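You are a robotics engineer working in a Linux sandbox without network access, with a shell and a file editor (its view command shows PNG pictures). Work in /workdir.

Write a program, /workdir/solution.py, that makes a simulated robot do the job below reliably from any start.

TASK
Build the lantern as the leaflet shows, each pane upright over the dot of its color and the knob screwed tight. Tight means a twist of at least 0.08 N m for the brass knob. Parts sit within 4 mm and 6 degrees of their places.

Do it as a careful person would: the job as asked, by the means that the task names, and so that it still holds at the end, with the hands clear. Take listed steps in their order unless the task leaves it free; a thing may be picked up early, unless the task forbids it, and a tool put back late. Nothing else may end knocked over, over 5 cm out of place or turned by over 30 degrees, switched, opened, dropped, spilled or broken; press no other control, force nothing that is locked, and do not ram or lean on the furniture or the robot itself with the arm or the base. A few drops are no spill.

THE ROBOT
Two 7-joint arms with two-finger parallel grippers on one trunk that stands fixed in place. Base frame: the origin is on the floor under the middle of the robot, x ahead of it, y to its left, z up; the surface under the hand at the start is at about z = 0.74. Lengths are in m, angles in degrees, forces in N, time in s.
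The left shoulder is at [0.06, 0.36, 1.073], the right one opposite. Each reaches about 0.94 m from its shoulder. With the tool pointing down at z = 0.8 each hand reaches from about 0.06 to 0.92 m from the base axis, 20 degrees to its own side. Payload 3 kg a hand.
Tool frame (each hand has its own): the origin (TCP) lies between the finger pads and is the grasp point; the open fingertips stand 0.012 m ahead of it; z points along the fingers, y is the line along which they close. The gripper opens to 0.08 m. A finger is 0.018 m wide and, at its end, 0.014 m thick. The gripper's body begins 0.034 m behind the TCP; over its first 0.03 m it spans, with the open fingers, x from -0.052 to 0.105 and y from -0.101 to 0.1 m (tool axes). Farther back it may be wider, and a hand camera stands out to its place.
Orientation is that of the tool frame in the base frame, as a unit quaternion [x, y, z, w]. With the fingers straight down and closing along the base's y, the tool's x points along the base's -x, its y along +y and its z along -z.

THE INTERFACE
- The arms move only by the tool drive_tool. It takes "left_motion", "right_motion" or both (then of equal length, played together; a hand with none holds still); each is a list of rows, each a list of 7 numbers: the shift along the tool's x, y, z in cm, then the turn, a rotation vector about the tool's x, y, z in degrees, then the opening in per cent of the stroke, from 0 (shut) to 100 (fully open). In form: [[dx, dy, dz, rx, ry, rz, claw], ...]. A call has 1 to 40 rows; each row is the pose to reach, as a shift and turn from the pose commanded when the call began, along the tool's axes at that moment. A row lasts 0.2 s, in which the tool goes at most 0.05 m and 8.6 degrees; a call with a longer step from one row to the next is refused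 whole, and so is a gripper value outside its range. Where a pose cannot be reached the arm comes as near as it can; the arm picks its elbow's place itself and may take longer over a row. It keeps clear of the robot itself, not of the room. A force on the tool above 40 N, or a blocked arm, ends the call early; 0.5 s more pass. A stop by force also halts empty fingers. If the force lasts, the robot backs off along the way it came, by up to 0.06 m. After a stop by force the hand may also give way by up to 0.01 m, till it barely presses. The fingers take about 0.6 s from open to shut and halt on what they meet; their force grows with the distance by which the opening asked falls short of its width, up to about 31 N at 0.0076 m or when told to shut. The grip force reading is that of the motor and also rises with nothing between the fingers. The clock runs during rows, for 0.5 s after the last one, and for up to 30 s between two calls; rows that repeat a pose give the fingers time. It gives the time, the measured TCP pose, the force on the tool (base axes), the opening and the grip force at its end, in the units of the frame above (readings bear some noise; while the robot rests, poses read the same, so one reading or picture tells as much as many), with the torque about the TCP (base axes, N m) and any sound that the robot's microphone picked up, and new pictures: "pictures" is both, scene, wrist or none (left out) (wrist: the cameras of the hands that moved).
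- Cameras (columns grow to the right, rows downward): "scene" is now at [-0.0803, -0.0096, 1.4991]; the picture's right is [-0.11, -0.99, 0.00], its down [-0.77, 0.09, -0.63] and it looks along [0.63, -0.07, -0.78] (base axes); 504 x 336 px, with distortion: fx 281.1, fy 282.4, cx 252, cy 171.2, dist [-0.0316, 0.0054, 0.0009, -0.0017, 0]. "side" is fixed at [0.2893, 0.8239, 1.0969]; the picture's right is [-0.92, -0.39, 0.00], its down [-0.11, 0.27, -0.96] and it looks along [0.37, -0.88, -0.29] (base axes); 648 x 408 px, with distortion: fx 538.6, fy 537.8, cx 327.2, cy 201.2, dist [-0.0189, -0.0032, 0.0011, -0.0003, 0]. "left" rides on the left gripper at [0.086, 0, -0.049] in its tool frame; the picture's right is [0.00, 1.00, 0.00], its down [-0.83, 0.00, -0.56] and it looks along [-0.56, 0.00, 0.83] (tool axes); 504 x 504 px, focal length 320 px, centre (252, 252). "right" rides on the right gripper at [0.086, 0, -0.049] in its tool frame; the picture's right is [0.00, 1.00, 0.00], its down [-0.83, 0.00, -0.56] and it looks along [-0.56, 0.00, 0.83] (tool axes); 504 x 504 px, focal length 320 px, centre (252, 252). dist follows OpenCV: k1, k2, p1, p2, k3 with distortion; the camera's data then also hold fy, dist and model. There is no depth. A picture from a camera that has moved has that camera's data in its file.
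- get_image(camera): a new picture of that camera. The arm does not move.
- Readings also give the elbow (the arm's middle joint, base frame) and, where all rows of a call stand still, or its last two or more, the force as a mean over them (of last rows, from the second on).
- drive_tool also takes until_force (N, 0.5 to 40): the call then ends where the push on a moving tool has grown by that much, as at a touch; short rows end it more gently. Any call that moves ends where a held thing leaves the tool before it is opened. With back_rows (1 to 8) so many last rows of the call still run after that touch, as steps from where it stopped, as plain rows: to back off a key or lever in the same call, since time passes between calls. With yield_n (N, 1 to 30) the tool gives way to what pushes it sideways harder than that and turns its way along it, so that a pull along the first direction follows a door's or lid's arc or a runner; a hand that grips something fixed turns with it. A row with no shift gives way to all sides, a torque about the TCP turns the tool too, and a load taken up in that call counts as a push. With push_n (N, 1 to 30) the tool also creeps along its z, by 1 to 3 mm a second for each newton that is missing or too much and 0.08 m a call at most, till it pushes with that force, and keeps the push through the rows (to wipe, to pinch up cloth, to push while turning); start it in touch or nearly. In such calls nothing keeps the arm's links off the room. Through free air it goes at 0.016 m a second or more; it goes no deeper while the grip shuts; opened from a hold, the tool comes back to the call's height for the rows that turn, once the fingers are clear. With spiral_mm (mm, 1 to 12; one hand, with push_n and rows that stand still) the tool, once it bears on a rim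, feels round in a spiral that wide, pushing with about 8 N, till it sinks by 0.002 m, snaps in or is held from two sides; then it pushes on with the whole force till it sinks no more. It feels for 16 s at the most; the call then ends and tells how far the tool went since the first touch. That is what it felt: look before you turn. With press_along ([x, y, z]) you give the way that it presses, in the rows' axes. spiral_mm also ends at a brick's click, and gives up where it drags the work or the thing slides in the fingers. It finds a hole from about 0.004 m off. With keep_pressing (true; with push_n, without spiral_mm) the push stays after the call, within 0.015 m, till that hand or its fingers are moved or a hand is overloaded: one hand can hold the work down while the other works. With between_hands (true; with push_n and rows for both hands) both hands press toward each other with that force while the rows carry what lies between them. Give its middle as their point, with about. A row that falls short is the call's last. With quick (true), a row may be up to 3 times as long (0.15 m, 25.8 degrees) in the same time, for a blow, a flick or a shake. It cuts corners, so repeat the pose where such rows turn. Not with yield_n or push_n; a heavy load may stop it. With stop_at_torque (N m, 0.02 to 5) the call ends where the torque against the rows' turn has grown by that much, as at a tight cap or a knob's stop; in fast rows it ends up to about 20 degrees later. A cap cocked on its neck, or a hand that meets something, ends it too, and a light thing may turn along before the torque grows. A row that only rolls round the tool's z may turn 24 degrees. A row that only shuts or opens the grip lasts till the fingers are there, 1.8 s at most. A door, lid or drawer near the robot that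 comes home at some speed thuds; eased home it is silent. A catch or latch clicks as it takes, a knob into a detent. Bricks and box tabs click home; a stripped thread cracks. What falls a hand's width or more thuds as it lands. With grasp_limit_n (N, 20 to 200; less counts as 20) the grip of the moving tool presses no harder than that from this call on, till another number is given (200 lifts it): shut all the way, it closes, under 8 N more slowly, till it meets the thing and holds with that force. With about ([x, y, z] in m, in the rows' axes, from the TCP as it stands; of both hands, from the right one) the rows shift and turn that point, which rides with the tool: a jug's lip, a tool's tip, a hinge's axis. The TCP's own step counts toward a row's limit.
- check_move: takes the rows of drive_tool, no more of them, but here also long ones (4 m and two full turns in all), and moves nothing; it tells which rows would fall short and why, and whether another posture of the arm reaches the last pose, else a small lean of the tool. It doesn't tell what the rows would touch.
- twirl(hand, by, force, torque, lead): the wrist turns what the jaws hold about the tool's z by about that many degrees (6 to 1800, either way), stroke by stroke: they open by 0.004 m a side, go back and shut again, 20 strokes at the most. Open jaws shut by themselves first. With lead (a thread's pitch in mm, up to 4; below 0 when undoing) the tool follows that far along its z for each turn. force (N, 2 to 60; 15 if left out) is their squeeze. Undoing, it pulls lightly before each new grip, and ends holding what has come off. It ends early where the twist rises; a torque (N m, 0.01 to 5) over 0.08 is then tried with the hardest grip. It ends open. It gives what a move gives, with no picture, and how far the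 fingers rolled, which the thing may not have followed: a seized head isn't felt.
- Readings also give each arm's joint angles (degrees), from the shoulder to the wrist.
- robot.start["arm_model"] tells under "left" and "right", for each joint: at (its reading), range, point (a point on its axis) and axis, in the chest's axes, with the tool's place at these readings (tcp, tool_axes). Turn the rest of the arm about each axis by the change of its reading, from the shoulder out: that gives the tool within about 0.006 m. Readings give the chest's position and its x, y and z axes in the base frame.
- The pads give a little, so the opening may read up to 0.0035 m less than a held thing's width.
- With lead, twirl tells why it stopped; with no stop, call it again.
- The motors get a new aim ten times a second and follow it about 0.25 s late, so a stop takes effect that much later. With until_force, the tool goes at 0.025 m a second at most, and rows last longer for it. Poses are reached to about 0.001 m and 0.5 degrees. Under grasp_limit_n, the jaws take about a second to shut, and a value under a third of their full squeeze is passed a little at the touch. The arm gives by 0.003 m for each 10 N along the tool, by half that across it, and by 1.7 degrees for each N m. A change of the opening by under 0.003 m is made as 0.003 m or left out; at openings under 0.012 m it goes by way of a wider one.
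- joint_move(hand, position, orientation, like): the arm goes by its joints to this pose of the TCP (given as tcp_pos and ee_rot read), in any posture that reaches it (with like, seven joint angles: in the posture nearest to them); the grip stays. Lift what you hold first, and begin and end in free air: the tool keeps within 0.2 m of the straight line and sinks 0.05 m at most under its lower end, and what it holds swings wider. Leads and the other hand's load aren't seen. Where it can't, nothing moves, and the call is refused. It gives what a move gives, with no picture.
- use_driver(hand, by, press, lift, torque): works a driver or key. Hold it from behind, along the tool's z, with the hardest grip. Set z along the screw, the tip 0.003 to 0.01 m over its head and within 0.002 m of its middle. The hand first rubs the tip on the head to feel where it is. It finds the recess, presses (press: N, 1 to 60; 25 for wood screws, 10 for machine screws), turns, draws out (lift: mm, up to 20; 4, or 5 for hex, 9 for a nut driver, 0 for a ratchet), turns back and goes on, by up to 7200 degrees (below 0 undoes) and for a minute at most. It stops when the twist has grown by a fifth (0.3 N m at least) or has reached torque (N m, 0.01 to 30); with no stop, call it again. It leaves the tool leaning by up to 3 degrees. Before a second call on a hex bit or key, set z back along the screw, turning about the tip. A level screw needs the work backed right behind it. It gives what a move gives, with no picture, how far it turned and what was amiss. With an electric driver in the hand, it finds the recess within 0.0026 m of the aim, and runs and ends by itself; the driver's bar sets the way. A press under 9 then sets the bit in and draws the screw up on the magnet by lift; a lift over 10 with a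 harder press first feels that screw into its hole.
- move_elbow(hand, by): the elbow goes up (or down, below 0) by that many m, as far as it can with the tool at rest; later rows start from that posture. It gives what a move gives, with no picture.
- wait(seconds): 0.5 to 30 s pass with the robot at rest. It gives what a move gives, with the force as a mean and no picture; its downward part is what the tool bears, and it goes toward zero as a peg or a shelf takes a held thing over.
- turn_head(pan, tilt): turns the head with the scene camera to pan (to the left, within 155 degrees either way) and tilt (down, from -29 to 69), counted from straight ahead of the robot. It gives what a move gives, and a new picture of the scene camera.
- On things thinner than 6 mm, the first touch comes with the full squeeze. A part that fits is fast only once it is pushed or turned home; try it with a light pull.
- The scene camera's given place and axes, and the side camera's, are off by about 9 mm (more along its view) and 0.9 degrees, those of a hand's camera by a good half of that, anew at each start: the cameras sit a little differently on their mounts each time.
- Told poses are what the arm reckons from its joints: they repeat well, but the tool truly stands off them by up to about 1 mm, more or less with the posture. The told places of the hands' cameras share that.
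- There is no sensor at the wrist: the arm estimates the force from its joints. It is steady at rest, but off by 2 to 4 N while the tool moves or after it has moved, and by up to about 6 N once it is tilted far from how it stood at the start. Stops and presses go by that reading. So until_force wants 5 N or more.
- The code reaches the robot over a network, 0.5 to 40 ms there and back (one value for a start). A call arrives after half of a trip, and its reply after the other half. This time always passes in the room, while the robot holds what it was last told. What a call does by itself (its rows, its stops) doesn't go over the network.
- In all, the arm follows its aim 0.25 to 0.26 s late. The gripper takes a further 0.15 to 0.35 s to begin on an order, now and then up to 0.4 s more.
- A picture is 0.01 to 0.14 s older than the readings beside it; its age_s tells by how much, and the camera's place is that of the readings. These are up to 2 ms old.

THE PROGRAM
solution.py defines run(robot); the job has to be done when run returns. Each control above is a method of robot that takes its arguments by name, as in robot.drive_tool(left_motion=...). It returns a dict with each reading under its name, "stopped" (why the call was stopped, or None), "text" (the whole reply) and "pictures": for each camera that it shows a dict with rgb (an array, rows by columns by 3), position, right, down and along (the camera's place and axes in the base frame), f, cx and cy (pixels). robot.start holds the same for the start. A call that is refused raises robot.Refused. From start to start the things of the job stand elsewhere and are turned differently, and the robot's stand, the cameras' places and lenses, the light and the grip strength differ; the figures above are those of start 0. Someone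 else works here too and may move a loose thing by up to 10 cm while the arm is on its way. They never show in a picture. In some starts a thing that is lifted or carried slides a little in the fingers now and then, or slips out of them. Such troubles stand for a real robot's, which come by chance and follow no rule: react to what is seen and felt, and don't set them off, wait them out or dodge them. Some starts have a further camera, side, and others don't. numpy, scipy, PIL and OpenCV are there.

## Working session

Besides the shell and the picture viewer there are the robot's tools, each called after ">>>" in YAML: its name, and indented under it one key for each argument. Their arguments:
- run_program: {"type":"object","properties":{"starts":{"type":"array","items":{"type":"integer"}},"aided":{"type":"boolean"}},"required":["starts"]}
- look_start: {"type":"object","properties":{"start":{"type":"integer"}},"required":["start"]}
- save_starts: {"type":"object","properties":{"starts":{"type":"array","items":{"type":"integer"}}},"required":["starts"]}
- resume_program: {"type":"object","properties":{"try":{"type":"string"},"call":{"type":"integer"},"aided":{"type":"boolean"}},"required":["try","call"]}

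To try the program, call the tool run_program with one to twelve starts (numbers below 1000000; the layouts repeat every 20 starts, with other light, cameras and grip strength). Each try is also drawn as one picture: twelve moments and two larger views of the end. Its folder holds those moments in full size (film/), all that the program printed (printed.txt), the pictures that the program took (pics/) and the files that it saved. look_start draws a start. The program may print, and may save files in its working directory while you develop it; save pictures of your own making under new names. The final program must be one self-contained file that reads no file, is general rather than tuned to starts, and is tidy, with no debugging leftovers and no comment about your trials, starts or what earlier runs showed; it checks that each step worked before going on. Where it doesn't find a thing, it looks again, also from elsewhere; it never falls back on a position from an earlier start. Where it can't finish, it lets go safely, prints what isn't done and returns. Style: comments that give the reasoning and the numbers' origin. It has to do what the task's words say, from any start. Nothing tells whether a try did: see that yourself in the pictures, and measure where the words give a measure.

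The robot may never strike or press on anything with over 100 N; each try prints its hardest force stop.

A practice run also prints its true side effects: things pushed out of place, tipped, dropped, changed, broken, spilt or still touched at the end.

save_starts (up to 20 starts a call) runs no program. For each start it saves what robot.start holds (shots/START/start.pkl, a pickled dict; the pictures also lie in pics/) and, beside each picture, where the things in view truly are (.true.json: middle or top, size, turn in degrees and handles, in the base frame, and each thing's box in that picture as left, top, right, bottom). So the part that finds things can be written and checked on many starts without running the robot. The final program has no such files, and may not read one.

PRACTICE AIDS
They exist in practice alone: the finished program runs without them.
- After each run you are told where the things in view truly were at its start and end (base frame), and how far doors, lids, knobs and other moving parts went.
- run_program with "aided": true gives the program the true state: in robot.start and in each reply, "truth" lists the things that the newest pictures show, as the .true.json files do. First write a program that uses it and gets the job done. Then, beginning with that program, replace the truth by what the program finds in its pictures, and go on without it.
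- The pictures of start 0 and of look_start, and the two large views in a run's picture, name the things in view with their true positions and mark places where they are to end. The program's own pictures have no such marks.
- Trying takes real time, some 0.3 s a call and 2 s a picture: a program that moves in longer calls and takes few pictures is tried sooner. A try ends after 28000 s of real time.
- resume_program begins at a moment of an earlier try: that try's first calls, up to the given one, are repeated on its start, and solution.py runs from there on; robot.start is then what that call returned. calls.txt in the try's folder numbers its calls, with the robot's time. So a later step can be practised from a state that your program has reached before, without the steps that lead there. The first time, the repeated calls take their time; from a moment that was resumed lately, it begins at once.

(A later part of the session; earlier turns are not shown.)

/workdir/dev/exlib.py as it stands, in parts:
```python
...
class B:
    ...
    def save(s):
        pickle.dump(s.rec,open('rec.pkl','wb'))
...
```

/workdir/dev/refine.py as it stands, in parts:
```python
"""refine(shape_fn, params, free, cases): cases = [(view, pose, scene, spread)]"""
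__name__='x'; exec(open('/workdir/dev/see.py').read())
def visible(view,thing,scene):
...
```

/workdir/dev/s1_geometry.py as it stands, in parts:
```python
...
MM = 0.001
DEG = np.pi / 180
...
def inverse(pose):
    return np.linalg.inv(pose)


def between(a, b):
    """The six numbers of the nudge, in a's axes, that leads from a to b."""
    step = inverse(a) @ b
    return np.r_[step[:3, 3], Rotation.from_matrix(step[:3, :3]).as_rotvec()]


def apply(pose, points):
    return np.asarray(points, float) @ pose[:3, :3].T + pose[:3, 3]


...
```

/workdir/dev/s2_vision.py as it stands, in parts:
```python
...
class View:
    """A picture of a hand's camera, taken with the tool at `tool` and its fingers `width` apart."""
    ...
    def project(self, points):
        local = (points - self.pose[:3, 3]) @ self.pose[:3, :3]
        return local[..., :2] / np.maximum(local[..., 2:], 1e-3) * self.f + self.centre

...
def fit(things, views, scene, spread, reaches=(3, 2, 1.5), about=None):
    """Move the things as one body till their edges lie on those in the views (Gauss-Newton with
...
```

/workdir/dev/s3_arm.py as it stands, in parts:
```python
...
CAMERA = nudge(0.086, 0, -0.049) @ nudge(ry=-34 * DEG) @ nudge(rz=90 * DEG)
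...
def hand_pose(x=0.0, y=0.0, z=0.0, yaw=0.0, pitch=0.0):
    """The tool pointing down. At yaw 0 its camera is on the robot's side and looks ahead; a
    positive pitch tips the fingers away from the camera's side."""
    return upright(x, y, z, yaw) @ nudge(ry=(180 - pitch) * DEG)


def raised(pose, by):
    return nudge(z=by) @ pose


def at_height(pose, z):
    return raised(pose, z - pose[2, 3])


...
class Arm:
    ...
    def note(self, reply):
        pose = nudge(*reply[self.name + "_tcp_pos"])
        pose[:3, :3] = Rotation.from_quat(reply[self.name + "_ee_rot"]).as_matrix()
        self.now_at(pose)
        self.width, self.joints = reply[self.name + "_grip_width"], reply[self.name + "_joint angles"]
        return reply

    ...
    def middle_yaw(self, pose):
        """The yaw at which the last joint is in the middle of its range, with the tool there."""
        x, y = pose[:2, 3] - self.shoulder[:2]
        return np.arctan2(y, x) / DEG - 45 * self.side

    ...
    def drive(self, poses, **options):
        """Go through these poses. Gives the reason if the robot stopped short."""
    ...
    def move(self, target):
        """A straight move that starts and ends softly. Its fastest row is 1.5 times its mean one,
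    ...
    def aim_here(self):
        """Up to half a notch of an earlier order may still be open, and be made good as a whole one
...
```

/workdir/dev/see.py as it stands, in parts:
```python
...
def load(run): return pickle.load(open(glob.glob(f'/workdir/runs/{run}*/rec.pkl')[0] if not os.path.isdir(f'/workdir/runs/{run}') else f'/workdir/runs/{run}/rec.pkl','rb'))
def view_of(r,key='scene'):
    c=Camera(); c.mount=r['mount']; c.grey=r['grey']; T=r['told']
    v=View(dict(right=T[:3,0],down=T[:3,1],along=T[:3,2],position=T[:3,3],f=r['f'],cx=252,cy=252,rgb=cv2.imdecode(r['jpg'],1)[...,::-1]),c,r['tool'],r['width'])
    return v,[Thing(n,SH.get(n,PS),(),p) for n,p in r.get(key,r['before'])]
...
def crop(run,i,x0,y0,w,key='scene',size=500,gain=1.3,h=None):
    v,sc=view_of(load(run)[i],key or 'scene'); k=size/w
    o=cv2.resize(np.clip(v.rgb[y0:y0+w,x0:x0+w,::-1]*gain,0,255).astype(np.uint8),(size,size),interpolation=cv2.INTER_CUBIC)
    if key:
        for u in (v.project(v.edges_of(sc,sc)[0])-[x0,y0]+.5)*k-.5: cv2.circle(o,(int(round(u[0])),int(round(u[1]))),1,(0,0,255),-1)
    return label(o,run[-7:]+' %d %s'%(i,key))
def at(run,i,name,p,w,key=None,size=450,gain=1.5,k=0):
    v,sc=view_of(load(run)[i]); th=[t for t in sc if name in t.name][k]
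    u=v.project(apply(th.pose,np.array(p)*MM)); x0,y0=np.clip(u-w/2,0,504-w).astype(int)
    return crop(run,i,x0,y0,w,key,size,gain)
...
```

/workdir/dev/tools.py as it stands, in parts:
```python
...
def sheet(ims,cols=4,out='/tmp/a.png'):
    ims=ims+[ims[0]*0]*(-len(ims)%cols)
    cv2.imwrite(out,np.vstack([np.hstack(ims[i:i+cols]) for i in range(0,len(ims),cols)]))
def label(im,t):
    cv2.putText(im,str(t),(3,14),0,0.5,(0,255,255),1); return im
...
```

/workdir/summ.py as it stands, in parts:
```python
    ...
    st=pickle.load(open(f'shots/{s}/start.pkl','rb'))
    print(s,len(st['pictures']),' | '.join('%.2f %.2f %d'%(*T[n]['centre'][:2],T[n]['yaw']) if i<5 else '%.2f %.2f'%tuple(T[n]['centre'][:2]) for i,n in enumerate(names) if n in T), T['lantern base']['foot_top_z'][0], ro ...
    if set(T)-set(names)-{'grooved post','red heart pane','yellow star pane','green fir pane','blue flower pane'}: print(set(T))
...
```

```bash
cd /workdir; cat > /tmp/t.py <<'E'
__name__='x'; exec(open('/workdir/dev/see.py').read())
import json
from PIL import Image
rec=load('018_start6'); r=rec[49]; v0,sc=view_of(r)
post=min([t for t in sc if t.name=='post'],key=lambda t:np.linalg.norm(t.at[:2]-v0.fingers.at[:2])); base=[t for t in sc if t.name=='base'][0]
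rel=inverse(v0.told)@post.pose
print('post in base',between(base.pose,post.pose)*np.repeat([1000,1/DEG],3))
fs=sorted(glob.glob('runs/020_start6/pics/*_left.json'))[-13:]
res='ok ok ok ok ok ok FAIL ok ok FAIL ok ok FAIL'.split()
ims=[]
for f,s in zip(fs,res):
    p=json.load(open(f)); p['rgb']=np.array(Image.open(f[:-4]+'png').convert('RGB'))
    v=View(p,v0.camera,None,0.018); post.pose=v.told@rel
    a=between(base.pose,post.pose)*np.repeat([1000,1/DEG],3)
    b0=base.pose
    q=fit([post],[v],sc,[1*MM,1*MM,1*MM,0.5*DEG,1.5*DEG,.3*DEG],about=v.fingers.pose); q2=fit([base],[v],sc,[MM,MM,MM,0,0,DEG],(2,1.5))
    b=between(base.pose,post.pose)*np.repeat([1000,1/DEG],3); base.pose=b0
    print(s,f[-13:-10],a[:3],'fit',b[:3],'%.2f %.2f'%(q,q2))
    u=v.project(post.at); x0,y0=(u-35).astype(int)
    ims.append(label(cv2.resize(np.clip(v.rgb[y0:y0+70,x0:x0+70,::-1]*1.6,0,255).astype(np.uint8),(280,280),interpolation=cv2.INTER_CUBIC),s))
sheet(ims,5)
E
python /tmp/t.py
```

```text
post in base [ 46.02 -46.19  27.5    0.21   0.03  89.86]
ok 276 [ 45.89 -46.17  25.61] fit [ 46.   -46.12  25.13] 0.79 0.91
ok 289 [ 47.38 -46.51  25.9 ] fit [ 47.6  -46.44  25.63] 0.80 0.92
ok 303 [ 45.56 -45.68  25.91] fit [ 45.36 -45.58  25.56] 0.83 0.92
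ok 317 [ 47.03 -44.94  25.31] fit [ 47.85 -45.07  24.96] 0.86 0.97
ok 330 [ 45.95 -46.81  25.41] fit [ 46.53 -47.02  24.65] 0.83 0.91
ok 344 [ 47.35 -45.47  25.32] fit [ 48.21 -44.82  25.22] 0.86 0.95
FAIL 357 [ 44.31 -46.35  25.61] fit [ 44.62 -46.72  25.17] 0.81 0.93
ok 368 [ 46.9  -47.67  26.41] fit [ 46.37 -47.85  26.09] 0.81 0.90
ok 381 [ 45.32 -44.68  25.52] fit [ 45.48 -43.94  25.27] 0.82 0.93
FAIL 395 [ 48.3 -46.9  25.5] fit [ 48.84 -47.28  25.02] 0.81 0.94
ok 406 [ 44.43 -45.52  25.81] fit [ 45.18 -45.48  25.37] 0.84 0.93
ok 419 [ 46.52 -43.84  25.3 ] fit [ 48.52 -44.13  25.  ] 0.82 0.95
FAIL 433 [ 45.86 -48.08  25.41] fit [ 45.93 -48.94  24.97] 0.85 0.89
```

View /tmp/a.png

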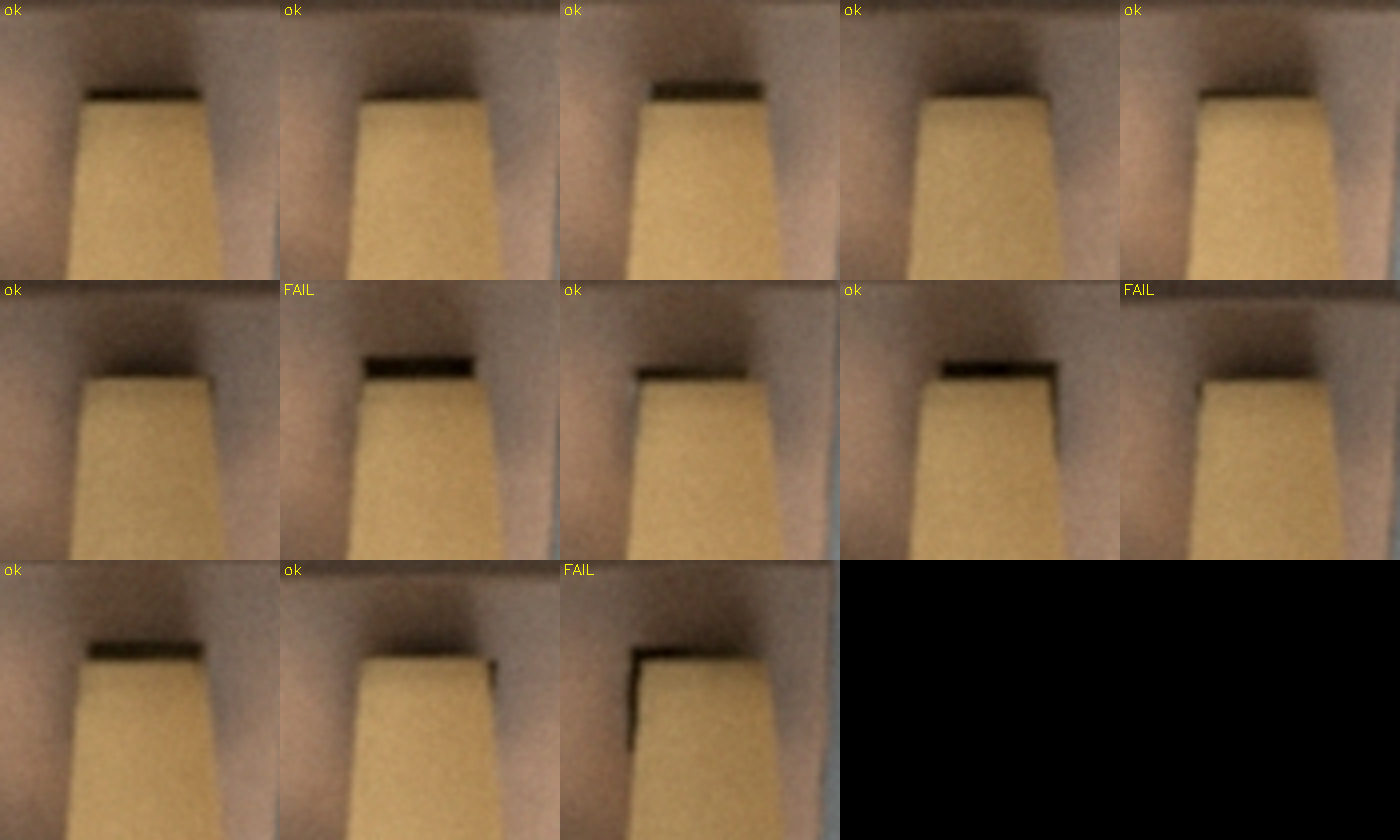

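```bash
cd /workdir; (cat dev/s1_geometry.py dev/s2_vision.py dev/s3_arm.py; cat <<'E'
def run(robot):
    np.set_printoptions(suppress=True,precision=2,linewidth=200)
    arm=Arm(robot,'left'); arm.claw=0.0; C0=arm.pose; out=[]
    robot.get_image(camera='left')
    def home():
        arm.drive([raised(arm.pose,8*MM)]*2)
        arm.drive([C0]*3); arm.drive([C0]*2); arm.aim_here()
    def rep(tag,r):
        p=between(C0,arm.pose); robot.get_image(camera='left')
        print(tag,p[:3]*1000,p[3:]/DEG,r['left_contact_force'],bool(r['stopped']),'t',r['t'])
    arm.aim_here()
    for k in range(2):
        rep('start',arm.note(robot.wait(seconds=.5)))
        rep('until',arm.note(robot.drive_tool(left_motion=[[0,0,.1*z,0,0,0,0] for z in range(1,9)],until_force=11))); home()
        rep('start',arm.note(robot.wait(seconds=.5)))
        rep('plain',arm.note(robot.drive_tool(left_motion=[[0,0,.1*z,0,0,0,0] for z in range(1,9)]))); home()
        rep('start',arm.note(robot.wait(seconds=.5)))
        rep('push',arm.note(robot.drive_tool(left_motion=[[0,0,0,0,0,0,0]]*4,push_n=8))); home()
E
) > solution.py
```

```text
(no output)
```

>>> resume_program:
  try: "018_start6"
  call: 237

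```text
start 6: the program ran to its end; ended at 343 s after 50 calls; force stops 0; side effects: lantern post is still touched; picture: runs/021_start6/film.png
truly, at the start (base frame, m): lantern base middle [0.545, 0.019, 0.752], turned -68.0 degrees; brass cup middle [0.401, 0.098, 0.75], turned -25.0 degrees; battery tea light middle [0.398, -0.05, 0.763], turned 51.0 degrees; grooved post middle [0.614, 0.365, 0.807], turned -92.0 degrees; grooved post middle [0.612, 0.315, 0.807], turned 178.0 degrees; grooved post middle [0.61, 0.265, 0.807], turned -92.0 degrees; grooved post middle [0.608, 0.215, 0.807], turned 178.0 degrees; red heart pane middle [0.624, -0.284, 0.794], turned -101.0 degrees; yellow star pane middle [0.545, -0.268, 0.794], turned -101.0 degrees; green fir pane middle [0.663, -0.291, 0.794], turned -101.0 degrees; blue flower pane middle [0.585, -0.276, 0.794], turned -101.0 degrees; top frame middle [0.458, 0.244, 0.749], turned 49.0 degrees; copper roof middle [0.407, -0.239, 0.771], turned -97.0 degrees; brass knob middle [0.59, -0.142, 0.755], turned -135.0 degrees; post block middle [0.611, 0.29, 0.75], turned -92.0 degrees; pane block middle [0.604, -0.28, 0.749], turned -101.0 degrees
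truly, at the end (base frame, m): lantern base middle [0.544, 0.018, 0.752], turned -68.0 degrees; brass cup middle [0.544, 0.019, 0.768], turned -48.0 degrees; battery tea light middle [0.544, 0.019, 0.785], turned 42.0 degrees; grooved post middle [0.518, -0.041, 0.809], turned 23.0 degrees; grooved post middle [0.603, -0.007, 0.829], turned 113.0 degrees; grooved post middle [0.61, 0.265, 0.807], turned -92.0 degrees; grooved post middle [0.608, 0.215, 0.807], turned 178.0 degrees; red heart pane middle [0.624, -0.284, 0.794], turned -101.0 degrees; yellow star pane middle [0.545, -0.268, 0.794], turned -101.0 degrees; green fir pane middle [0.663, -0.291, 0.794], turned -101.0 degrees; blue flower pane middle [0.585, -0.276, 0.794], turned -101.0 degrees; top frame middle [0.458, 0.244, 0.749], turned 49.0 degrees; copper roof middle [0.407, -0.239, 0.771], turned -97.0 degrees; brass knob middle [0.59, -0.142, 0.755], turned -135.0 degrees; leaflet middle [0.844, -0.073, 0.873], turned -96.0 degrees; pane block middle [0.604, -0.28, 0.749], turned -101.0 degrees
start [0.09 0.04 0.  ] [-0.  0.  0.] [0.9, 0.0, -0.2] False t 302.9
until [0.45 0.19 8.  ] [0.09 0.13 0.13] [-0.2, -0.8, -1.0] False t 305.1
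start [0.09 0.04 0.2 ] [-0.  0.  0.] [0.9, 0.5, -1.4] False t 310.0
plain [ 0.38 -0.16  8.1 ] [0.09 0.13 0.  ] [0.2, 0.7, -0.5] False t 312.2
start [ 0.52 -0.21 -0.7 ] [-0.  0.  0.] [-1.3, -0.5, -0.8] False t 317.1
push [ 0.25  0.11 14.4 ] [0.09 0.13 0.  ] [1.2, -0.6, -0.7] False t 318.5
start [ 0.26 -0.11 -0.3 ] [-0.  0.  0.] [-1.5, 0.5, -3.5] False t 323.4
until [ 0.19 -0.24  7.8 ] [0.09 0.13 0.13] [1.3, 0.9, -0.5] False t 325.6
start [ 0.48 -0.12  0.2 ] [-0.  0.  0.] [0.0, -0.1, 0.0] False t 330.4
plain [ 0.15 -0.15  8.1 ] [-0.  0.  0.] [1.3, -1.3, 0.2] False t 332.6
start [-0.7 -0.4  0.1] [-0.  0.  0.] [-0.2, 0.5, -1.5] False t 337.5
push [-0.31 -0.12 14.5 ] [0.09 0.13 0.  ] [1.7, 0.4, -1.6] False t 338.9
```

```bash
cd /workdir; (cat dev/s1_geometry.py dev/s2_vision.py dev/s3_arm.py; cat <<'E'
def run(robot):
    print(robot.start['text'][:700])
    robot.get_image(camera='left')
E
) > solution.py; ls -la runs/018_start6/ runs/021_start6; head -c 1500 runs/021_start6/calls.txt | tail -5
```

```text
runs/018_start6/:
total 19432
drwxr-xr-x  4 agent agent     4096 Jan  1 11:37 .
drwxr-xr-x 38 agent agent     4096 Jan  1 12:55 ..
-rw-r--r--  1 agent agent     5652 Jan  1  1970 calls.txt
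drwxr-xr-x  2 agent agent     4096 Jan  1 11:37 film
-rw-r--r--  1 agent agent  1336650 Jan  1  1970 film.png
-rw-r--r--  1 agent agent    21560 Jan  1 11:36 log.txt
drwxr-xr-x  2 agent agent     4096 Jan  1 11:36 pics
-rw-r--r--  1 agent agent      207 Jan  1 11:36 printed.txt
-rw-r--r--  1 agent agent 18438062 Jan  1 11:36 rec.pkl
-rw-r--r--  1 agent agent    62909 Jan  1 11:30 solution.py

runs/021_start6:
total 960
drwxr-xr-x  4 agent agent   4096 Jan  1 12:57 .
drwxr-xr-x 38 agent agent   4096 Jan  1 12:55 ..
-rw-r--r--  1 agent agent   6020 Jan  1  1970 calls.txt
drwxr-xr-x  2 agent agent   4096 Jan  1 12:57 film
-rw-r--r--  1 agent agent 912135 Jan  1  1970 film.png
drwxr-xr-x  2 agent agent   4096 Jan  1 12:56 pics
-rw-r--r--  1 agent agent    860 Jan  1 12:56 printed.txt
-rw-r--r--  1 agent agent  39068 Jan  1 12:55 solution.py
73 107.7 s drive_tool
74 109.7 s drive_tool
75 111.2 s drive_tool
76 112.3 s wait
77 112.3 s get_
```

>>> resume_program:
  try: "018_start6"
  call: 239

```text
start 6: the program ran to its end; ended at 305 s after 1 calls; force stops 0; side effects: lantern post is still touched; picture: runs/022_start6/film.png
truly, at the start (base frame, m): lantern base middle [0.545, 0.019, 0.752], turned -68.0 degrees; brass cup middle [0.401, 0.098, 0.75], turned -25.0 degrees; battery tea light middle [0.398, -0.05, 0.763], turned 51.0 degrees; grooved post middle [0.614, 0.365, 0.807], turned -92.0 degrees; grooved post middle [0.612, 0.315, 0.807], turned 178.0 degrees; grooved post middle [0.61, 0.265, 0.807], turned -92.0 degrees; grooved post middle [0.608, 0.215, 0.807], turned 178.0 degrees; red heart pane middle [0.624, -0.284, 0.794], turned -101.0 degrees; yellow star pane middle [0.545, -0.268, 0.794], turned -101.0 degrees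; green fir pane middle [0.663, -0.291, 0.794], turned -101.0 degrees; blue flower pane middle [0.585, -0.276, 0.794], turned -101.0 degrees; top frame middle [0.458, 0.244, 0.749], turned 49.0 degrees; copper roof middle [0.407, -0.239, 0.771], turned -97.0 degrees; brass knob middle [0.59, -0.142, 0.755], turned -135.0 degrees; post block middle [0.611, 0.29, 0.75], turned -92.0 degrees; pane block middle [0.604, -0.28, 0.749], turned -101.0 degrees
truly, at the end (base frame, m): lantern base middle [0.544, 0.019, 0.752], turned -68.0 degrees; brass cup middle [0.544, 0.019, 0.768], turned -48.0 degrees; battery tea light middle [0.545, 0.019, 0.785], turned 42.0 degrees; grooved post middle [0.519, -0.041, 0.809], turned 23.0 degrees; grooved post middle [0.602, -0.01, 0.826], turned 113.0 degrees; grooved post middle [0.61, 0.265, 0.807], turned -92.0 degrees; grooved post middle [0.608, 0.215, 0.807], turned 178.0 degrees; red heart pane middle [0.624, -0.284, 0.794], turned -101.0 degrees; yellow star pane middle [0.545, -0.268, 0.794], turned -101.0 degrees; green fir pane middle [0.663, -0.291, 0.794], turned -101.0 degrees; blue flower pane middle [0.585, -0.276, 0.794], turned -101.0 degrees; top frame middle [0.458, 0.244, 0.749], turned 49.0 degrees; copper roof middle [0.407, -0.239, 0.771], turned -97.0 degrees; brass knob middle [0.59, -0.142, 0.755], turned -135.0 degrees; leaflet middle [0.844, -0.073, 0.873], turned -96.0 degrees; pane block middle [0.604, -0.28, 0.749], turned -101.0 degrees
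t: 304.8
left_tcp_pos: [0.602, -0.0098, 0.8771]
left_ee_rot: [0.98, 0.197, 0.001, 0.0]
left_contact_force: [0.9, -0.1, 0.0]
left_ft_torque: [-0.01, 0.15, -0.01]
left_grip_width: 0.018
left_gripper_force: 23.1
left_joint angles: [0.3, 39.6, 38.6, 101.3, -31.2, 50.2, -104.2]
left_elbow: [0.3109, 0.3071, 1.2751]
right_tcp_pos: [0.4199, -0.4195, 1.1204]
right_ee_rot: [-0.001, 1.0, 0.0, -0.002]
right_contact_force: [-0.4, -0.7, 0.2]
right_ft_torque: [-0.03, -0.21, -0.06]
right_grip_width: 0.0542
right_gripper_force: 0.1
right_joint angles: [-13.4, -34.6, 3.4, 144.3, 2.0, 70.4, -11.4]
right_elbow: [-0.0481, -0.329, 1.38]
left joints allow a turn about the tool's z of: [120.0, -270.0]
chest positio
```

```bash
cd /workdir; cat > /tmp/t.py <<'E'
__name__='x'; exec(open('/workdir/dev/see.py').read())
import json
np.set_printoptions(precision=4)
rec=load('018_start6')
for i in (0,1,2,20,47,48,49,53,56):
    r=rec[i]; print(i,r['h'],r['tool'][:3,3],between(CAMERA,inverse(r['tool'])@r['told'])*np.repeat([1000,1/DEG],3))
for f in sorted(glob.glob('runs/022_start6/pics/*_left.json'))[-2:]+sorted(glob.glob('runs/021_start6/pics/*_left.json'))[:4]:
    p=json.load(open(f)); T=np.eye(4); T[:3,:3]=np.stack([p['right'],p['down'],p['along']],1); T[:3,3]=p['position']
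    print(f,(T@inverse(rec[49]['told'])@rec[49]['tool'])[:3,3])
E
python /tmp/t.py; sed -n 173,235p runs/018_start6/log.txt | grep -v "  fit " | cut -c1-170
```

```text
0 left [0.4509 0.3098 1.13  ] [-0.7746 -0.5232  1.2631 -0.1169 -0.0661  0.05  ]
1 right [ 0.4497 -0.3097  1.1308] [-0.9623  0.2898  0.2325 -0.1501 -0.0068  0.0438]
2 right [ 0.5306 -0.0597  1.1305] [-0.9623  0.2898  0.2325 -0.1501 -0.0068  0.0438]
20 right [0.5453 0.0152 0.8449] [-0.9623  0.2898  0.2325 -0.1501 -0.0068  0.0438]
47 left [ 0.6005 -0.0101  0.9118] [-0.7746 -0.5232  1.2631 -0.1169 -0.0661  0.05  ]
48 left [ 0.6012 -0.0094  0.8921] [-0.7746 -0.5232  1.2631 -0.1169 -0.0661  0.05  ]
49 left [ 0.602  -0.0092  0.8798] [-0.7746 -0.5232  1.2631 -0.1169 -0.0661  0.05  ]
53 left [ 0.6014 -0.0096  0.8799] [-0.7746 -0.5232  1.2631 -0.1169 -0.0661  0.05  ]
56 left [ 0.6013 -0.0087  0.8789] [-0.7746 -0.5232  1.2631 -0.1169 -0.0661  0.05  ]
runs/022_start6/pics/275_left.json [ 0.601  -0.0118  0.8769]
runs/021_start6/pics/272_left.json [ 0.602  -0.0091  0.8799]
runs/021_start6/pics/273_left.json [ 0.602  -0.0091  0.8799]
runs/021_start6/pics/276_left.json [ 0.602  -0.0091  0.8799]
runs/021_start6/pics/278_left.json [ 0.6019 -0.009   0.8721]
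 234.9 #35 TAKE post left roll -42 pitch -0 [0.612 0.314 0.746]
 244.4 #36    track post block True colour 0.89 [0.0 -0.4 -0.2][0.00 0.00 0.08]
 244.4 #36    turn_post 0
 246.7 #37    track post block True colour 0.88 [-0.3 -0.1 0.4][0.00 0.00 -0.04]
 246.7 #37    turn_post 0
 250.0 #37   left feel  err [0.5 0.4 0.3][-0.00 -0.00 0.00] F [1.1, 0.5, 0.0] w 0.0341 
 251.5 #37   fingers 0 0.018 22.7
 251.5 #37  took True [0.3 0.9 0.6][0.24 -0.09 0.05]
 259.6 #38    hold 0.87 [2.2 -0.7 0.0][-0.04 0.54 0.07] w 0.018
 259.6 #38 EVENT slide post 0.87 [2.2 0.0] 0.5
 259.6 #38    track base True colour 0.71 [-0.1 0.1 -0.1][0.00 0.00 -0.10]
 259.6 #38    part off goal [-1.3 -0.9 52.7][-0.41 0.15 0.03]
 262.1 #39    hold 0.84 [0.2 -0.0 -0.1][0.04 -0.22 0.30] w 0.018
 262.1 #39    track base True colour 0.70 [0.3 0.2 0.3][0.00 0.00 -0.04]
 262.1 #39    part off goal [0.6 0.2 31.9][0.29 -0.12 -0.21]
 264.5 #40    hold 0.84 [-0.1 0.0 0.1][-0.01 -0.02 -0.34] w 0.018
 264.5 #40    track base True colour 0.70 [-0.2 -0.3 -0.7][0.00 0.00 0.03]
 264.5 #40    part off goal [-0.5 0.3 21.9][-0.18 0.11 0.08]
 266.9 #41    hold 0.83 [-0.0 -0.0 0.0][0.03 -0.03 0.28] w 0.018
 266.9 #41    track base True colour 0.71 [0.1 0.0 0.5][0.00 0.00 0.03]
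 266.9 #41    part off goal [0.6 0.1 20.4][-0.15 0.05 -0.19]
 270.6 #41   left feel stopped in row 10 (left hand): touch err [0.5 0.5 -5.6][0.02 -0.11 -0.11] F [0.7, 0.2, -0.2] w 0.018 post z 24.1
 270.6 #41 EVENT LOWER post short 17.6
 276.6 #42    hold 0.89 [0.3 0.0 -0.3][0.06 -0.39 -0.62] w 0.018
 276.6 #42    track base True colour 0.76 [-0.2 0.4 -0.7][0.00 0.00 -0.03]
 276.6 #42    part off goal [-1.7 2.6 53.6][0.36 -0.08 1.06]
 279.1 #43    hold 0.82 [-0.0 -0.1 0.1][0.05 0.23 0.91] w 0.018
 279.1 #43    track base True colour 0.71 [0.1 -0.4 0.5][0.00 0.00 0.01]
 279.1 #43    part off goal [0.8 -0.9 32.0][-0.35 0.01 -0.73]
 281.5 #44    hold 0.86 [-0.1 -0.0 0.0][-0.01 -0.06 0.10] w 0.018
 281.5 #44    track base True colour 0.72 [-0.0 -0.0 -0.1][0.00 0.00 0.08]
```

```bash
cd /workdir; (cat dev/s1_geometry.py dev/s2_vision.py dev/s3_arm.py; cat <<'E'
def run(robot):
    def p(r): print(r['t'],r['left_tcp_pos'],r['left_ee_rot'],r['left_contact_force'],r['left_ft_torque'],r['left_joint angles'],r['stopped'],r['pictures'].get('left',{}).get('position'))
    p(robot.start)
    for _ in range(3):
        p(robot.get_image(camera='left')); p(robot.wait(seconds=.5))
E
) > solution.py; ls runs/022_start6/pics | tail -4; ls runs/021_start6/pics | head; grep -n . runs/022_start6/calls.txt | tail -4
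```

```text
275_left.json
275_left.png
272_left.json
272_left.png
273_left.json
273_left.png
276_left.json
276_left.png
278_left.json
278_left.png
284_left.json
284_left.png
237:237 301.1 s get_image
238:238 302.1 s joint_move
239:239 304.8 s drive_tool
240:240 304.8 s get_image
```

>>> resume_program:
  try: "018_start6"
  call: 239

```text
start 6: the program crashed; ended at 305 s after 1 calls; force stops 0; side effects: lantern post is still touched; picture: runs/023_start6/film.png
truly, at the start (base frame, m): lantern base middle [0.545, 0.019, 0.752], turned -68.0 degrees; brass cup middle [0.401, 0.098, 0.75], turned -25.0 degrees; battery tea light middle [0.398, -0.05, 0.763], turned 51.0 degrees; grooved post middle [0.614, 0.365, 0.807], turned -92.0 degrees; grooved post middle [0.612, 0.315, 0.807], turned 178.0 degrees; grooved post middle [0.61, 0.265, 0.807], turned -92.0 degrees; grooved post middle [0.608, 0.215, 0.807], turned 178.0 degrees; red heart pane middle [0.624, -0.284, 0.794], turned -101.0 degrees; yellow star pane middle [0.545, -0.268, 0.794], turned -101.0 degrees; green fir pane middle [0.663, -0.291, 0.794], turned -101.0 degrees; blue flower pane middle [0.585, -0.276, 0.794], turned -101.0 degrees; top frame middle [0.458, 0.244, 0.749], turned 49.0 degrees; copper roof middle [0.407, -0.239, 0.771], turned -97.0 degrees; brass knob middle [0.59, -0.142, 0.755], turned -135.0 degrees; post block middle [0.611, 0.29, 0.75], turned -92.0 degrees; pane block middle [0.604, -0.28, 0.749], turned -101.0 degrees
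truly, at the end (base frame, m): lantern base middle [0.544, 0.019, 0.752], turned -68.0 degrees; brass cup middle [0.544, 0.019, 0.768], turned -48.0 degrees; battery tea light middle [0.545, 0.019, 0.785], turned 42.0 degrees; grooved post middle [0.519, -0.041, 0.809], turned 23.0 degrees; grooved post middle [0.602, -0.01, 0.826], turned 113.0 degrees; grooved post middle [0.61, 0.265, 0.807], turned -92.0 degrees; grooved post middle [0.608, 0.215, 0.807], turned 178.0 degrees; red heart pane middle [0.624, -0.284, 0.794], turned -101.0 degrees; yellow star pane middle [0.545, -0.268, 0.794], turned -101.0 degrees; green fir pane middle [0.663, -0.291, 0.794], turned -101.0 degrees; blue flower pane middle [0.585, -0.276, 0.794], turned -101.0 degrees; top frame middle [0.458, 0.244, 0.749], turned 49.0 degrees; copper roof middle [0.407, -0.239, 0.771], turned -97.0 degrees; brass knob middle [0.59, -0.142, 0.755], turned -135.0 degrees; leaflet middle [0.844, -0.073, 0.873], turned -96.0 degrees; pane block middle [0.604, -0.28, 0.749], turned -101.0 degrees
304.8 [0.602, -0.0098, 0.8771] [0.98, 0.197, 0.001, 0.0] [0.9, -0.1, 0.0] [-0.01, 0.15, -0.01] [0.3, 39.6, 38.6, 101.3, -31.2, 50.2, -104.2] stopped in row 10 (left hand): the force on the tool changed by as much as was asked; the commanded pose now lies on the row's line, as far along as the tool got None
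Traceback (most recent call last):
  File "solution.py", line 778, in run
    p(robot.get_image(camera='left')); p(robot.wait(seconds=.5))
    ~^^^^^^^^^^^^^^^^^^^^^^^^^^^^^^^^
  File "solution.py", line 775, in p
    def p(r): print(r['t'],r['left_tcp_pos'],r['left_ee_rot'],r['left_contact_force'],r['left_ft_torque'],r['left_joint angles'],r['stopped'],r['pictures'].get('left',{}).get('position'))
                    ~^^^^^
KeyError: 't'
```

```bash
cd /workdir; (cat dev/s1_geometry.py dev/s2_vision.py dev/s3_arm.py; cat <<'E'
def run(robot):
    def p(r): print(r['t'],r['left_tcp_pos'],r['left_ee_rot'],r['left_contact_force'],r['left_ft_torque'],r['left_joint angles'])
    p(robot.start)
    for _ in range(3):
        print(robot.get_image(camera='left')['pictures']['left']['position']); p(robot.wait(seconds=.5))
E
) > solution.py; python -c "
from PIL import Image
a=Image.open('runs/022_start6/pics/275_left.png').crop((190,150,310,270)).resize((500,500),Image.BICUBIC); b=Image.open('runs/021_start6/pics/273_left.png').crop((190,150,310,270)).resize((500,500),Image.BICUBIC)
o=Image.new('RGB',(1000,500)); o.paste(b,(0,0)); o.paste(a,(500,0)); o.point(lambda v:min(255,v*1.5)).save('/tmp/a.png')"
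```

```text
(no output)
```

>>> resume_program:
  try: "018_start6"
  call: 239

```text
start 6: the program ran to its end; ended at 308 s after 6 calls; force stops 0; side effects: lantern post is still touched; picture: runs/024_start6/film.png
truly, at the start (base frame, m): lantern base middle [0.545, 0.019, 0.752], turned -68.0 degrees; brass cup middle [0.401, 0.098, 0.75], turned -25.0 degrees; battery tea light middle [0.398, -0.05, 0.763], turned 51.0 degrees; grooved post middle [0.614, 0.365, 0.807], turned -92.0 degrees; grooved post middle [0.612, 0.315, 0.807], turned 178.0 degrees; grooved post middle [0.61, 0.265, 0.807], turned -92.0 degrees; grooved post middle [0.608, 0.215, 0.807], turned 178.0 degrees; red heart pane middle [0.624, -0.284, 0.794], turned -101.0 degrees; yellow star pane middle [0.545, -0.268, 0.794], turned -101.0 degrees; green fir pane middle [0.663, -0.291, 0.794], turned -101.0 degrees; blue flower pane middle [0.585, -0.276, 0.794], turned -101.0 degrees; top frame middle [0.458, 0.244, 0.749], turned 49.0 degrees; copper roof middle [0.407, -0.239, 0.771], turned -97.0 degrees; brass knob middle [0.59, -0.142, 0.755], turned -135.0 degrees; post block middle [0.611, 0.29, 0.75], turned -92.0 degrees; pane block middle [0.604, -0.28, 0.749], turned -101.0 degrees
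truly, at the end (base frame, m): lantern base middle [0.544, 0.019, 0.752], turned -68.0 degrees; brass cup middle [0.544, 0.019, 0.768], turned -48.0 degrees; battery tea light middle [0.545, 0.019, 0.785], turned 42.0 degrees; grooved post middle [0.519, -0.041, 0.809], turned 23.0 degrees; grooved post middle [0.603, -0.01, 0.826], turned 113.0 degrees; grooved post middle [0.61, 0.265, 0.807], turned -92.0 degrees; grooved post middle [0.608, 0.215, 0.807], turned 178.0 degrees; red heart pane middle [0.624, -0.284, 0.794], turned -101.0 degrees; yellow star pane middle [0.545, -0.268, 0.794], turned -101.0 degrees; green fir pane middle [0.663, -0.291, 0.794], turned -101.0 degrees; blue flower pane middle [0.585, -0.276, 0.794], turned -101.0 degrees; top frame middle [0.458, 0.244, 0.749], turned 49.0 degrees; copper roof middle [0.407, -0.239, 0.771], turned -97.0 degrees; brass knob middle [0.59, -0.142, 0.755], turned -135.0 degrees; leaflet middle [0.844, -0.073, 0.873], turned -96.0 degrees; pane block middle [0.604, -0.28, 0.749], turned -101.0 degrees
304.8 [0.602, -0.0098, 0.8771] [0.98, 0.197, 0.001, 0.0] [0.9, -0.1, 0.0] [-0.01, 0.15, -0.01] [0.3, 39.6, 38.6, 101.3, -31.2, 50.2, -104.2]
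[0.6798 0.022  0.9245]
305.8 [0.602, -0.0097, 0.8771] [0.98, 0.197, 0.001, 0.0] [0.9, -0.4, -0.3] [0.01, 0.13, -0.01] [0.3, 39.6, 38.6, 101.3, -31.2, 50.2, -104.2]
[0.6799 0.022  0.9245]
306.9 [0.602, -0.0098, 0.8771] [0.98, 0.197, 0.001, 0.0] [1.0, -0.1, -0.6] [-0.01, 0.12, -0.02] [0.4, 39.6, 38.6, 101.3, -31.2, 50.2, -104.2]
[0.6799 0.022  0.9245]
308.0 [0.602, -0.0098, 0.8771] [0.98, 0.197, 0.001, 0.0] [1.1, -0.1, -0.6] [-0.01, 0.11, -0.02] [0.4, 39.6, 38.6, 101.3, -31.2, 50.2, -104.2]
```

View /tmp/a.png

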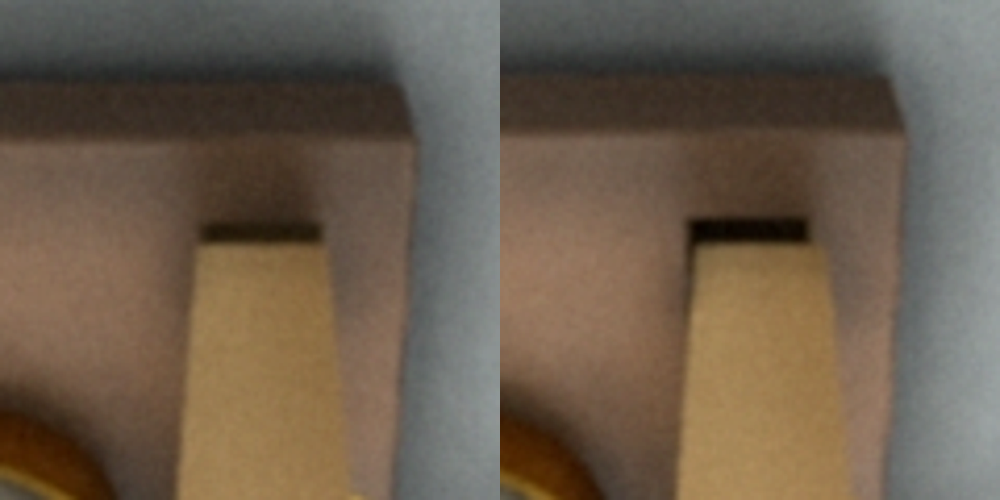

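```bash
cd /workdir; (cat dev/s1_geometry.py dev/s2_vision.py dev/s3_arm.py; cat <<'E'
def run(robot):
    import pickle
    out=[]
    for name in ('left','right'):
        arm=Arm(robot,name); s=arm.side
        arm.move(at_height(arm.pose,1.08))
        for x,y in ((0.45,0.3),(0.55,0.05),(0.4,0.0)):
            for roll,pitch in ((-140,0),(-70,0),(0,-15),(70,0),(140,0)):
                T=hand_pose(x,y*s,1.05); arm.move(hand_pose(x,y*s,1.05,arm.middle_yaw(T)+roll,pitch))
                r=arm.note(robot.wait(seconds=.5)); p=robot.get_image(camera=name)['pictures'][name]
                C=np.eye(4); C[:3,:3]=np.stack([p['right'],p['down'],p['along']],1); C[:3,3]=p['position']
                out.append((name,arm.pose,C,r[name+'_joint angles']))
        arm.move(hand_pose(0.42,0.42*s,1.12))
    pickle.dump((out,robot.start['arm_model'],robot.start['text']),open('o.pkl','wb'))
E
) > solution.py
```

```text
(no output)
```

>>> run_program:
  starts: [6,2]

```text
start 6: the program ran to its end; ended at 199 s after 105 calls; force stops 0; side effects: none; picture: runs/025_start6/film.png
truly, at the start (base frame, m): lantern base middle [0.545, 0.019, 0.752], turned -68.0 degrees; brass cup middle [0.401, 0.098, 0.75], turned -25.0 degrees; battery tea light middle [0.398, -0.05, 0.763], turned 51.0 degrees; grooved post middle [0.614, 0.365, 0.807], turned -92.0 degrees; grooved post middle [0.612, 0.315, 0.807], turned 178.0 degrees; grooved post middle [0.61, 0.265, 0.807], turned -92.0 degrees; grooved post middle [0.608, 0.215, 0.807], turned 178.0 degrees; red heart pane middle [0.624, -0.284, 0.794], turned -101.0 degrees; yellow star pane middle [0.545, -0.268, 0.794], turned -101.0 degrees; green fir pane middle [0.663, -0.291, 0.794], turned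 -101.0 degrees; blue flower pane middle [0.585, -0.276, 0.794], turned -101.0 degrees; top frame middle [0.458, 0.244, 0.749], turned 49.0 degrees; copper roof middle [0.407, -0.239, 0.771], turned -97.0 degrees; brass knob middle [0.59, -0.142, 0.755], turned -135.0 degrees; post block middle [0.611, 0.29, 0.75], turned -92.0 degrees; pane block middle [0.604, -0.28, 0.749], turned -101.0 degrees
truly, at the end (base frame, m): lantern base middle [0.545, 0.019, 0.752], turned -68.0 degrees; brass cup middle [0.401, 0.098, 0.75], turned -25.0 degrees; battery tea light middle [0.398, -0.05, 0.763], turned 51.0 degrees; grooved post middle [0.614, 0.365, 0.807], turned -92.0 degrees; grooved post middle [0.612, 0.315, 0.807], turned 178.0 degrees; grooved post middle [0.61, 0.265, 0.807], turned -92.0 degrees; grooved post middle [0.608, 0.215, 0.807], turned 178.0 degrees; red heart pane middle [0.624, -0.284, 0.794], turned -101.0 degrees; yellow star pane middle [0.545, -0.268, 0.794], turned -101.0 degrees; green fir pane middle [0.663, -0.291, 0.794], turned -101.0 degrees; blue flower pane middle [0.585, -0.276, 0.794], turned -101.0 degrees; top frame middle [0.458, 0.244, 0.749], turned 49.0 degrees; copper roof middle [0.407, -0.239, 0.771], turned -97.0 degrees; brass knob middle [0.59, -0.142, 0.755], turned -135.0 degrees; pane block middle [0.604, -0.28, 0.749], turned -101.0 degrees; post block middle [0.611, 0.29, 0.75], turned -92.0 degrees

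start 2: the program ran to its end; ended at 195 s after 105 calls; force stops 0; side effects: none; picture: runs/025_start2/film.png
truly, at the start (base frame, m): lantern base middle [0.457, -0.008, 0.752], turned 41.0 degrees; brass cup middle [0.292, 0.056, 0.75], turned -4.0 degrees; battery tea light middle [0.3, -0.025, 0.763], turned -176.0 degrees; grooved post middle [0.518, 0.341, 0.807], turned -91.0 degrees; grooved post middle [0.517, 0.291, 0.807], turned 179.0 degrees; grooved post middle [0.516, 0.241, 0.807], turned -91.0 degrees; grooved post middle [0.515, 0.191, 0.807], turned 179.0 degrees; red heart pane middle [0.508, -0.314, 0.794], turned -119.0 degrees; yellow star pane middle [0.438, -0.275, 0.794], turned -119.0 degrees; green fir pane middle [0.543, -0.333, 0.794], turned -119.0 degrees; blue flower pane middle [0.473, -0.295, 0.794], turned -119.0 degrees; top frame middle [0.354, 0.339, 0.749], turned -136.0 degrees; copper roof middle [0.415, -0.541, 0.771], turned 47.0 degrees; brass knob middle [0.303, -0.168, 0.755], turned -156.0 degrees; pane block middle [0.491, -0.304, 0.749], turned -119.0 degrees; post block middle [0.517, 0.266, 0.75], turned -91.0 degrees
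truly, at the end (base frame, m): lantern base middle [0.457, -0.008, 0.752], turned 41.0 degrees; brass cup middle [0.292, 0.056, 0.75], turned -4.0 degrees; battery tea light middle [0.3, -0.025, 0.763], turned -176.0 degrees; grooved post middle [0.518, 0.341, 0.807], turned -91.0 degrees; grooved post middle [0.517, 0.291, 0.807], turned 179.0 degrees; grooved post middle [0.516, 0.241, 0.807], turned -91.0 degrees; grooved post middle [0.515, 0.191, 0.807], turned 179.0 degrees; red heart pane middle [0.508, -0.314, 0.794], turned -119.0 degrees; yellow star pane middle [0.438, -0.275, 0.794], turned -119.0 degrees; green fir pane middle [0.543, -0.333, 0.794], turned -119.0 degrees; blue flower pane middle [0.473, -0.295, 0.794], turned -119.0 degrees; top frame middle [0.354, 0.339, 0.749], turned -136.0 degrees; copper roof middle [0.415, -0.541, 0.771], turned 47.0 degrees; brass knob middle [0.303, -0.168, 0.755], turned -156.0 degrees; pane block middle [0.491, -0.304, 0.749], turned -119.0 degrees; post block middle [0.517, 0.266, 0.75], turned -91.0 degrees
```

```bash
cd /workdir; cat > /tmp/t.py <<'E'
exec(open('/workdir/dev/tools.py').read())
for run in ('025_start6','025_start2'):
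    out,model,text=pickle.load(open(f'runs/{run}/o.pkl','rb'))
    for name in ('left','right'):
        D=[o for o in out if o[0]==name]
        A=np.vstack([np.c_[T[:3,:3],np.eye(3)] for _,T,C,j in D]); y=np.concatenate([C[:3,3]-T[:3,3] for _,T,C,j in D])
        x=np.linalg.lstsq(A,y,rcond=None)[0]; res=(y-A@x).reshape(-1,3)*1000
        print(run,name,'t',x[:3]*1000,'b',x[3:]*1000,'res',res.std(0))
        d=np.array([C[:3,3]-apply(T,[.086,0,-.049]) for _,T,C,j in D])*1000
        if run=='025_start6' and name=='left': print(d.T)
        print('  nominal t: b',d.mean(0),d.std(0),'rot',np.array([between(T@CAMERA,C)[3:]/DEG for _,T,C,j in D]).mean(0),np.array([between(T@CAMERA,C)[3:]/DEG for _,T,C,j in D]).std(0))
E
python /tmp/t.py
```

```text
025_start6 left t [ 84.71   0.05 -46.77] b [-0.78 -0.86  0.75] res [0.1  0.14 0.11]
[[-2.17 -1.44 -0.43  0.36 -0.76 -1.8  -1.91 -0.49  0.45 -0.32 -1.51 -2.03 -0.51  0.39  0.15]
 [-0.37 -1.9  -1.61 -0.25  0.46 -0.37 -1.67 -1.44 -1.    0.27  0.23 -1.33 -1.43 -1.42  0.05]
 [-1.51 -1.45 -1.52 -1.45 -1.37 -1.61 -1.53 -1.74 -1.57 -1.34 -1.5  -1.42 -1.92 -1.67 -1.37]]
  nominal t: b [-0.8  -0.79 -1.53] [0.91 0.79 0.15] rot [-0.21 -0.03  0.06] [0.05 0.04 0.05]
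025_start6 right t [ 85.94  -0.05 -48.95] b [ 0.34 -0.83 -0.11] res [0.15 0.13 0.2 ]
  nominal t: b [ 0.34 -0.83 -0.17] [0.15 0.14 0.2 ] rot [-0.2  -0.01  0.04] [0.05 0.06 0.04]
025_start2 left t [ 83.48  -0.01 -45.41] b [ 0.9  -0.76 -0.07] res [0.11 0.12 0.18]
  nominal t: b [ 0.87 -0.65 -3.77] [1.76 1.56 0.26] rot [-0.21 -0.02 -0.01] [0.06 0.06 0.04]
025_start2 right t [ 85.97   0.06 -49.02] b [ 0.66  0.23 -0.23] res [0.16 0.16 0.19]
  nominal t: b [ 0.66  0.23 -0.22] [0.18 0.16 0.19] rot [-0.21  0.    0.  ] [0.07 0.05 0.06]
```

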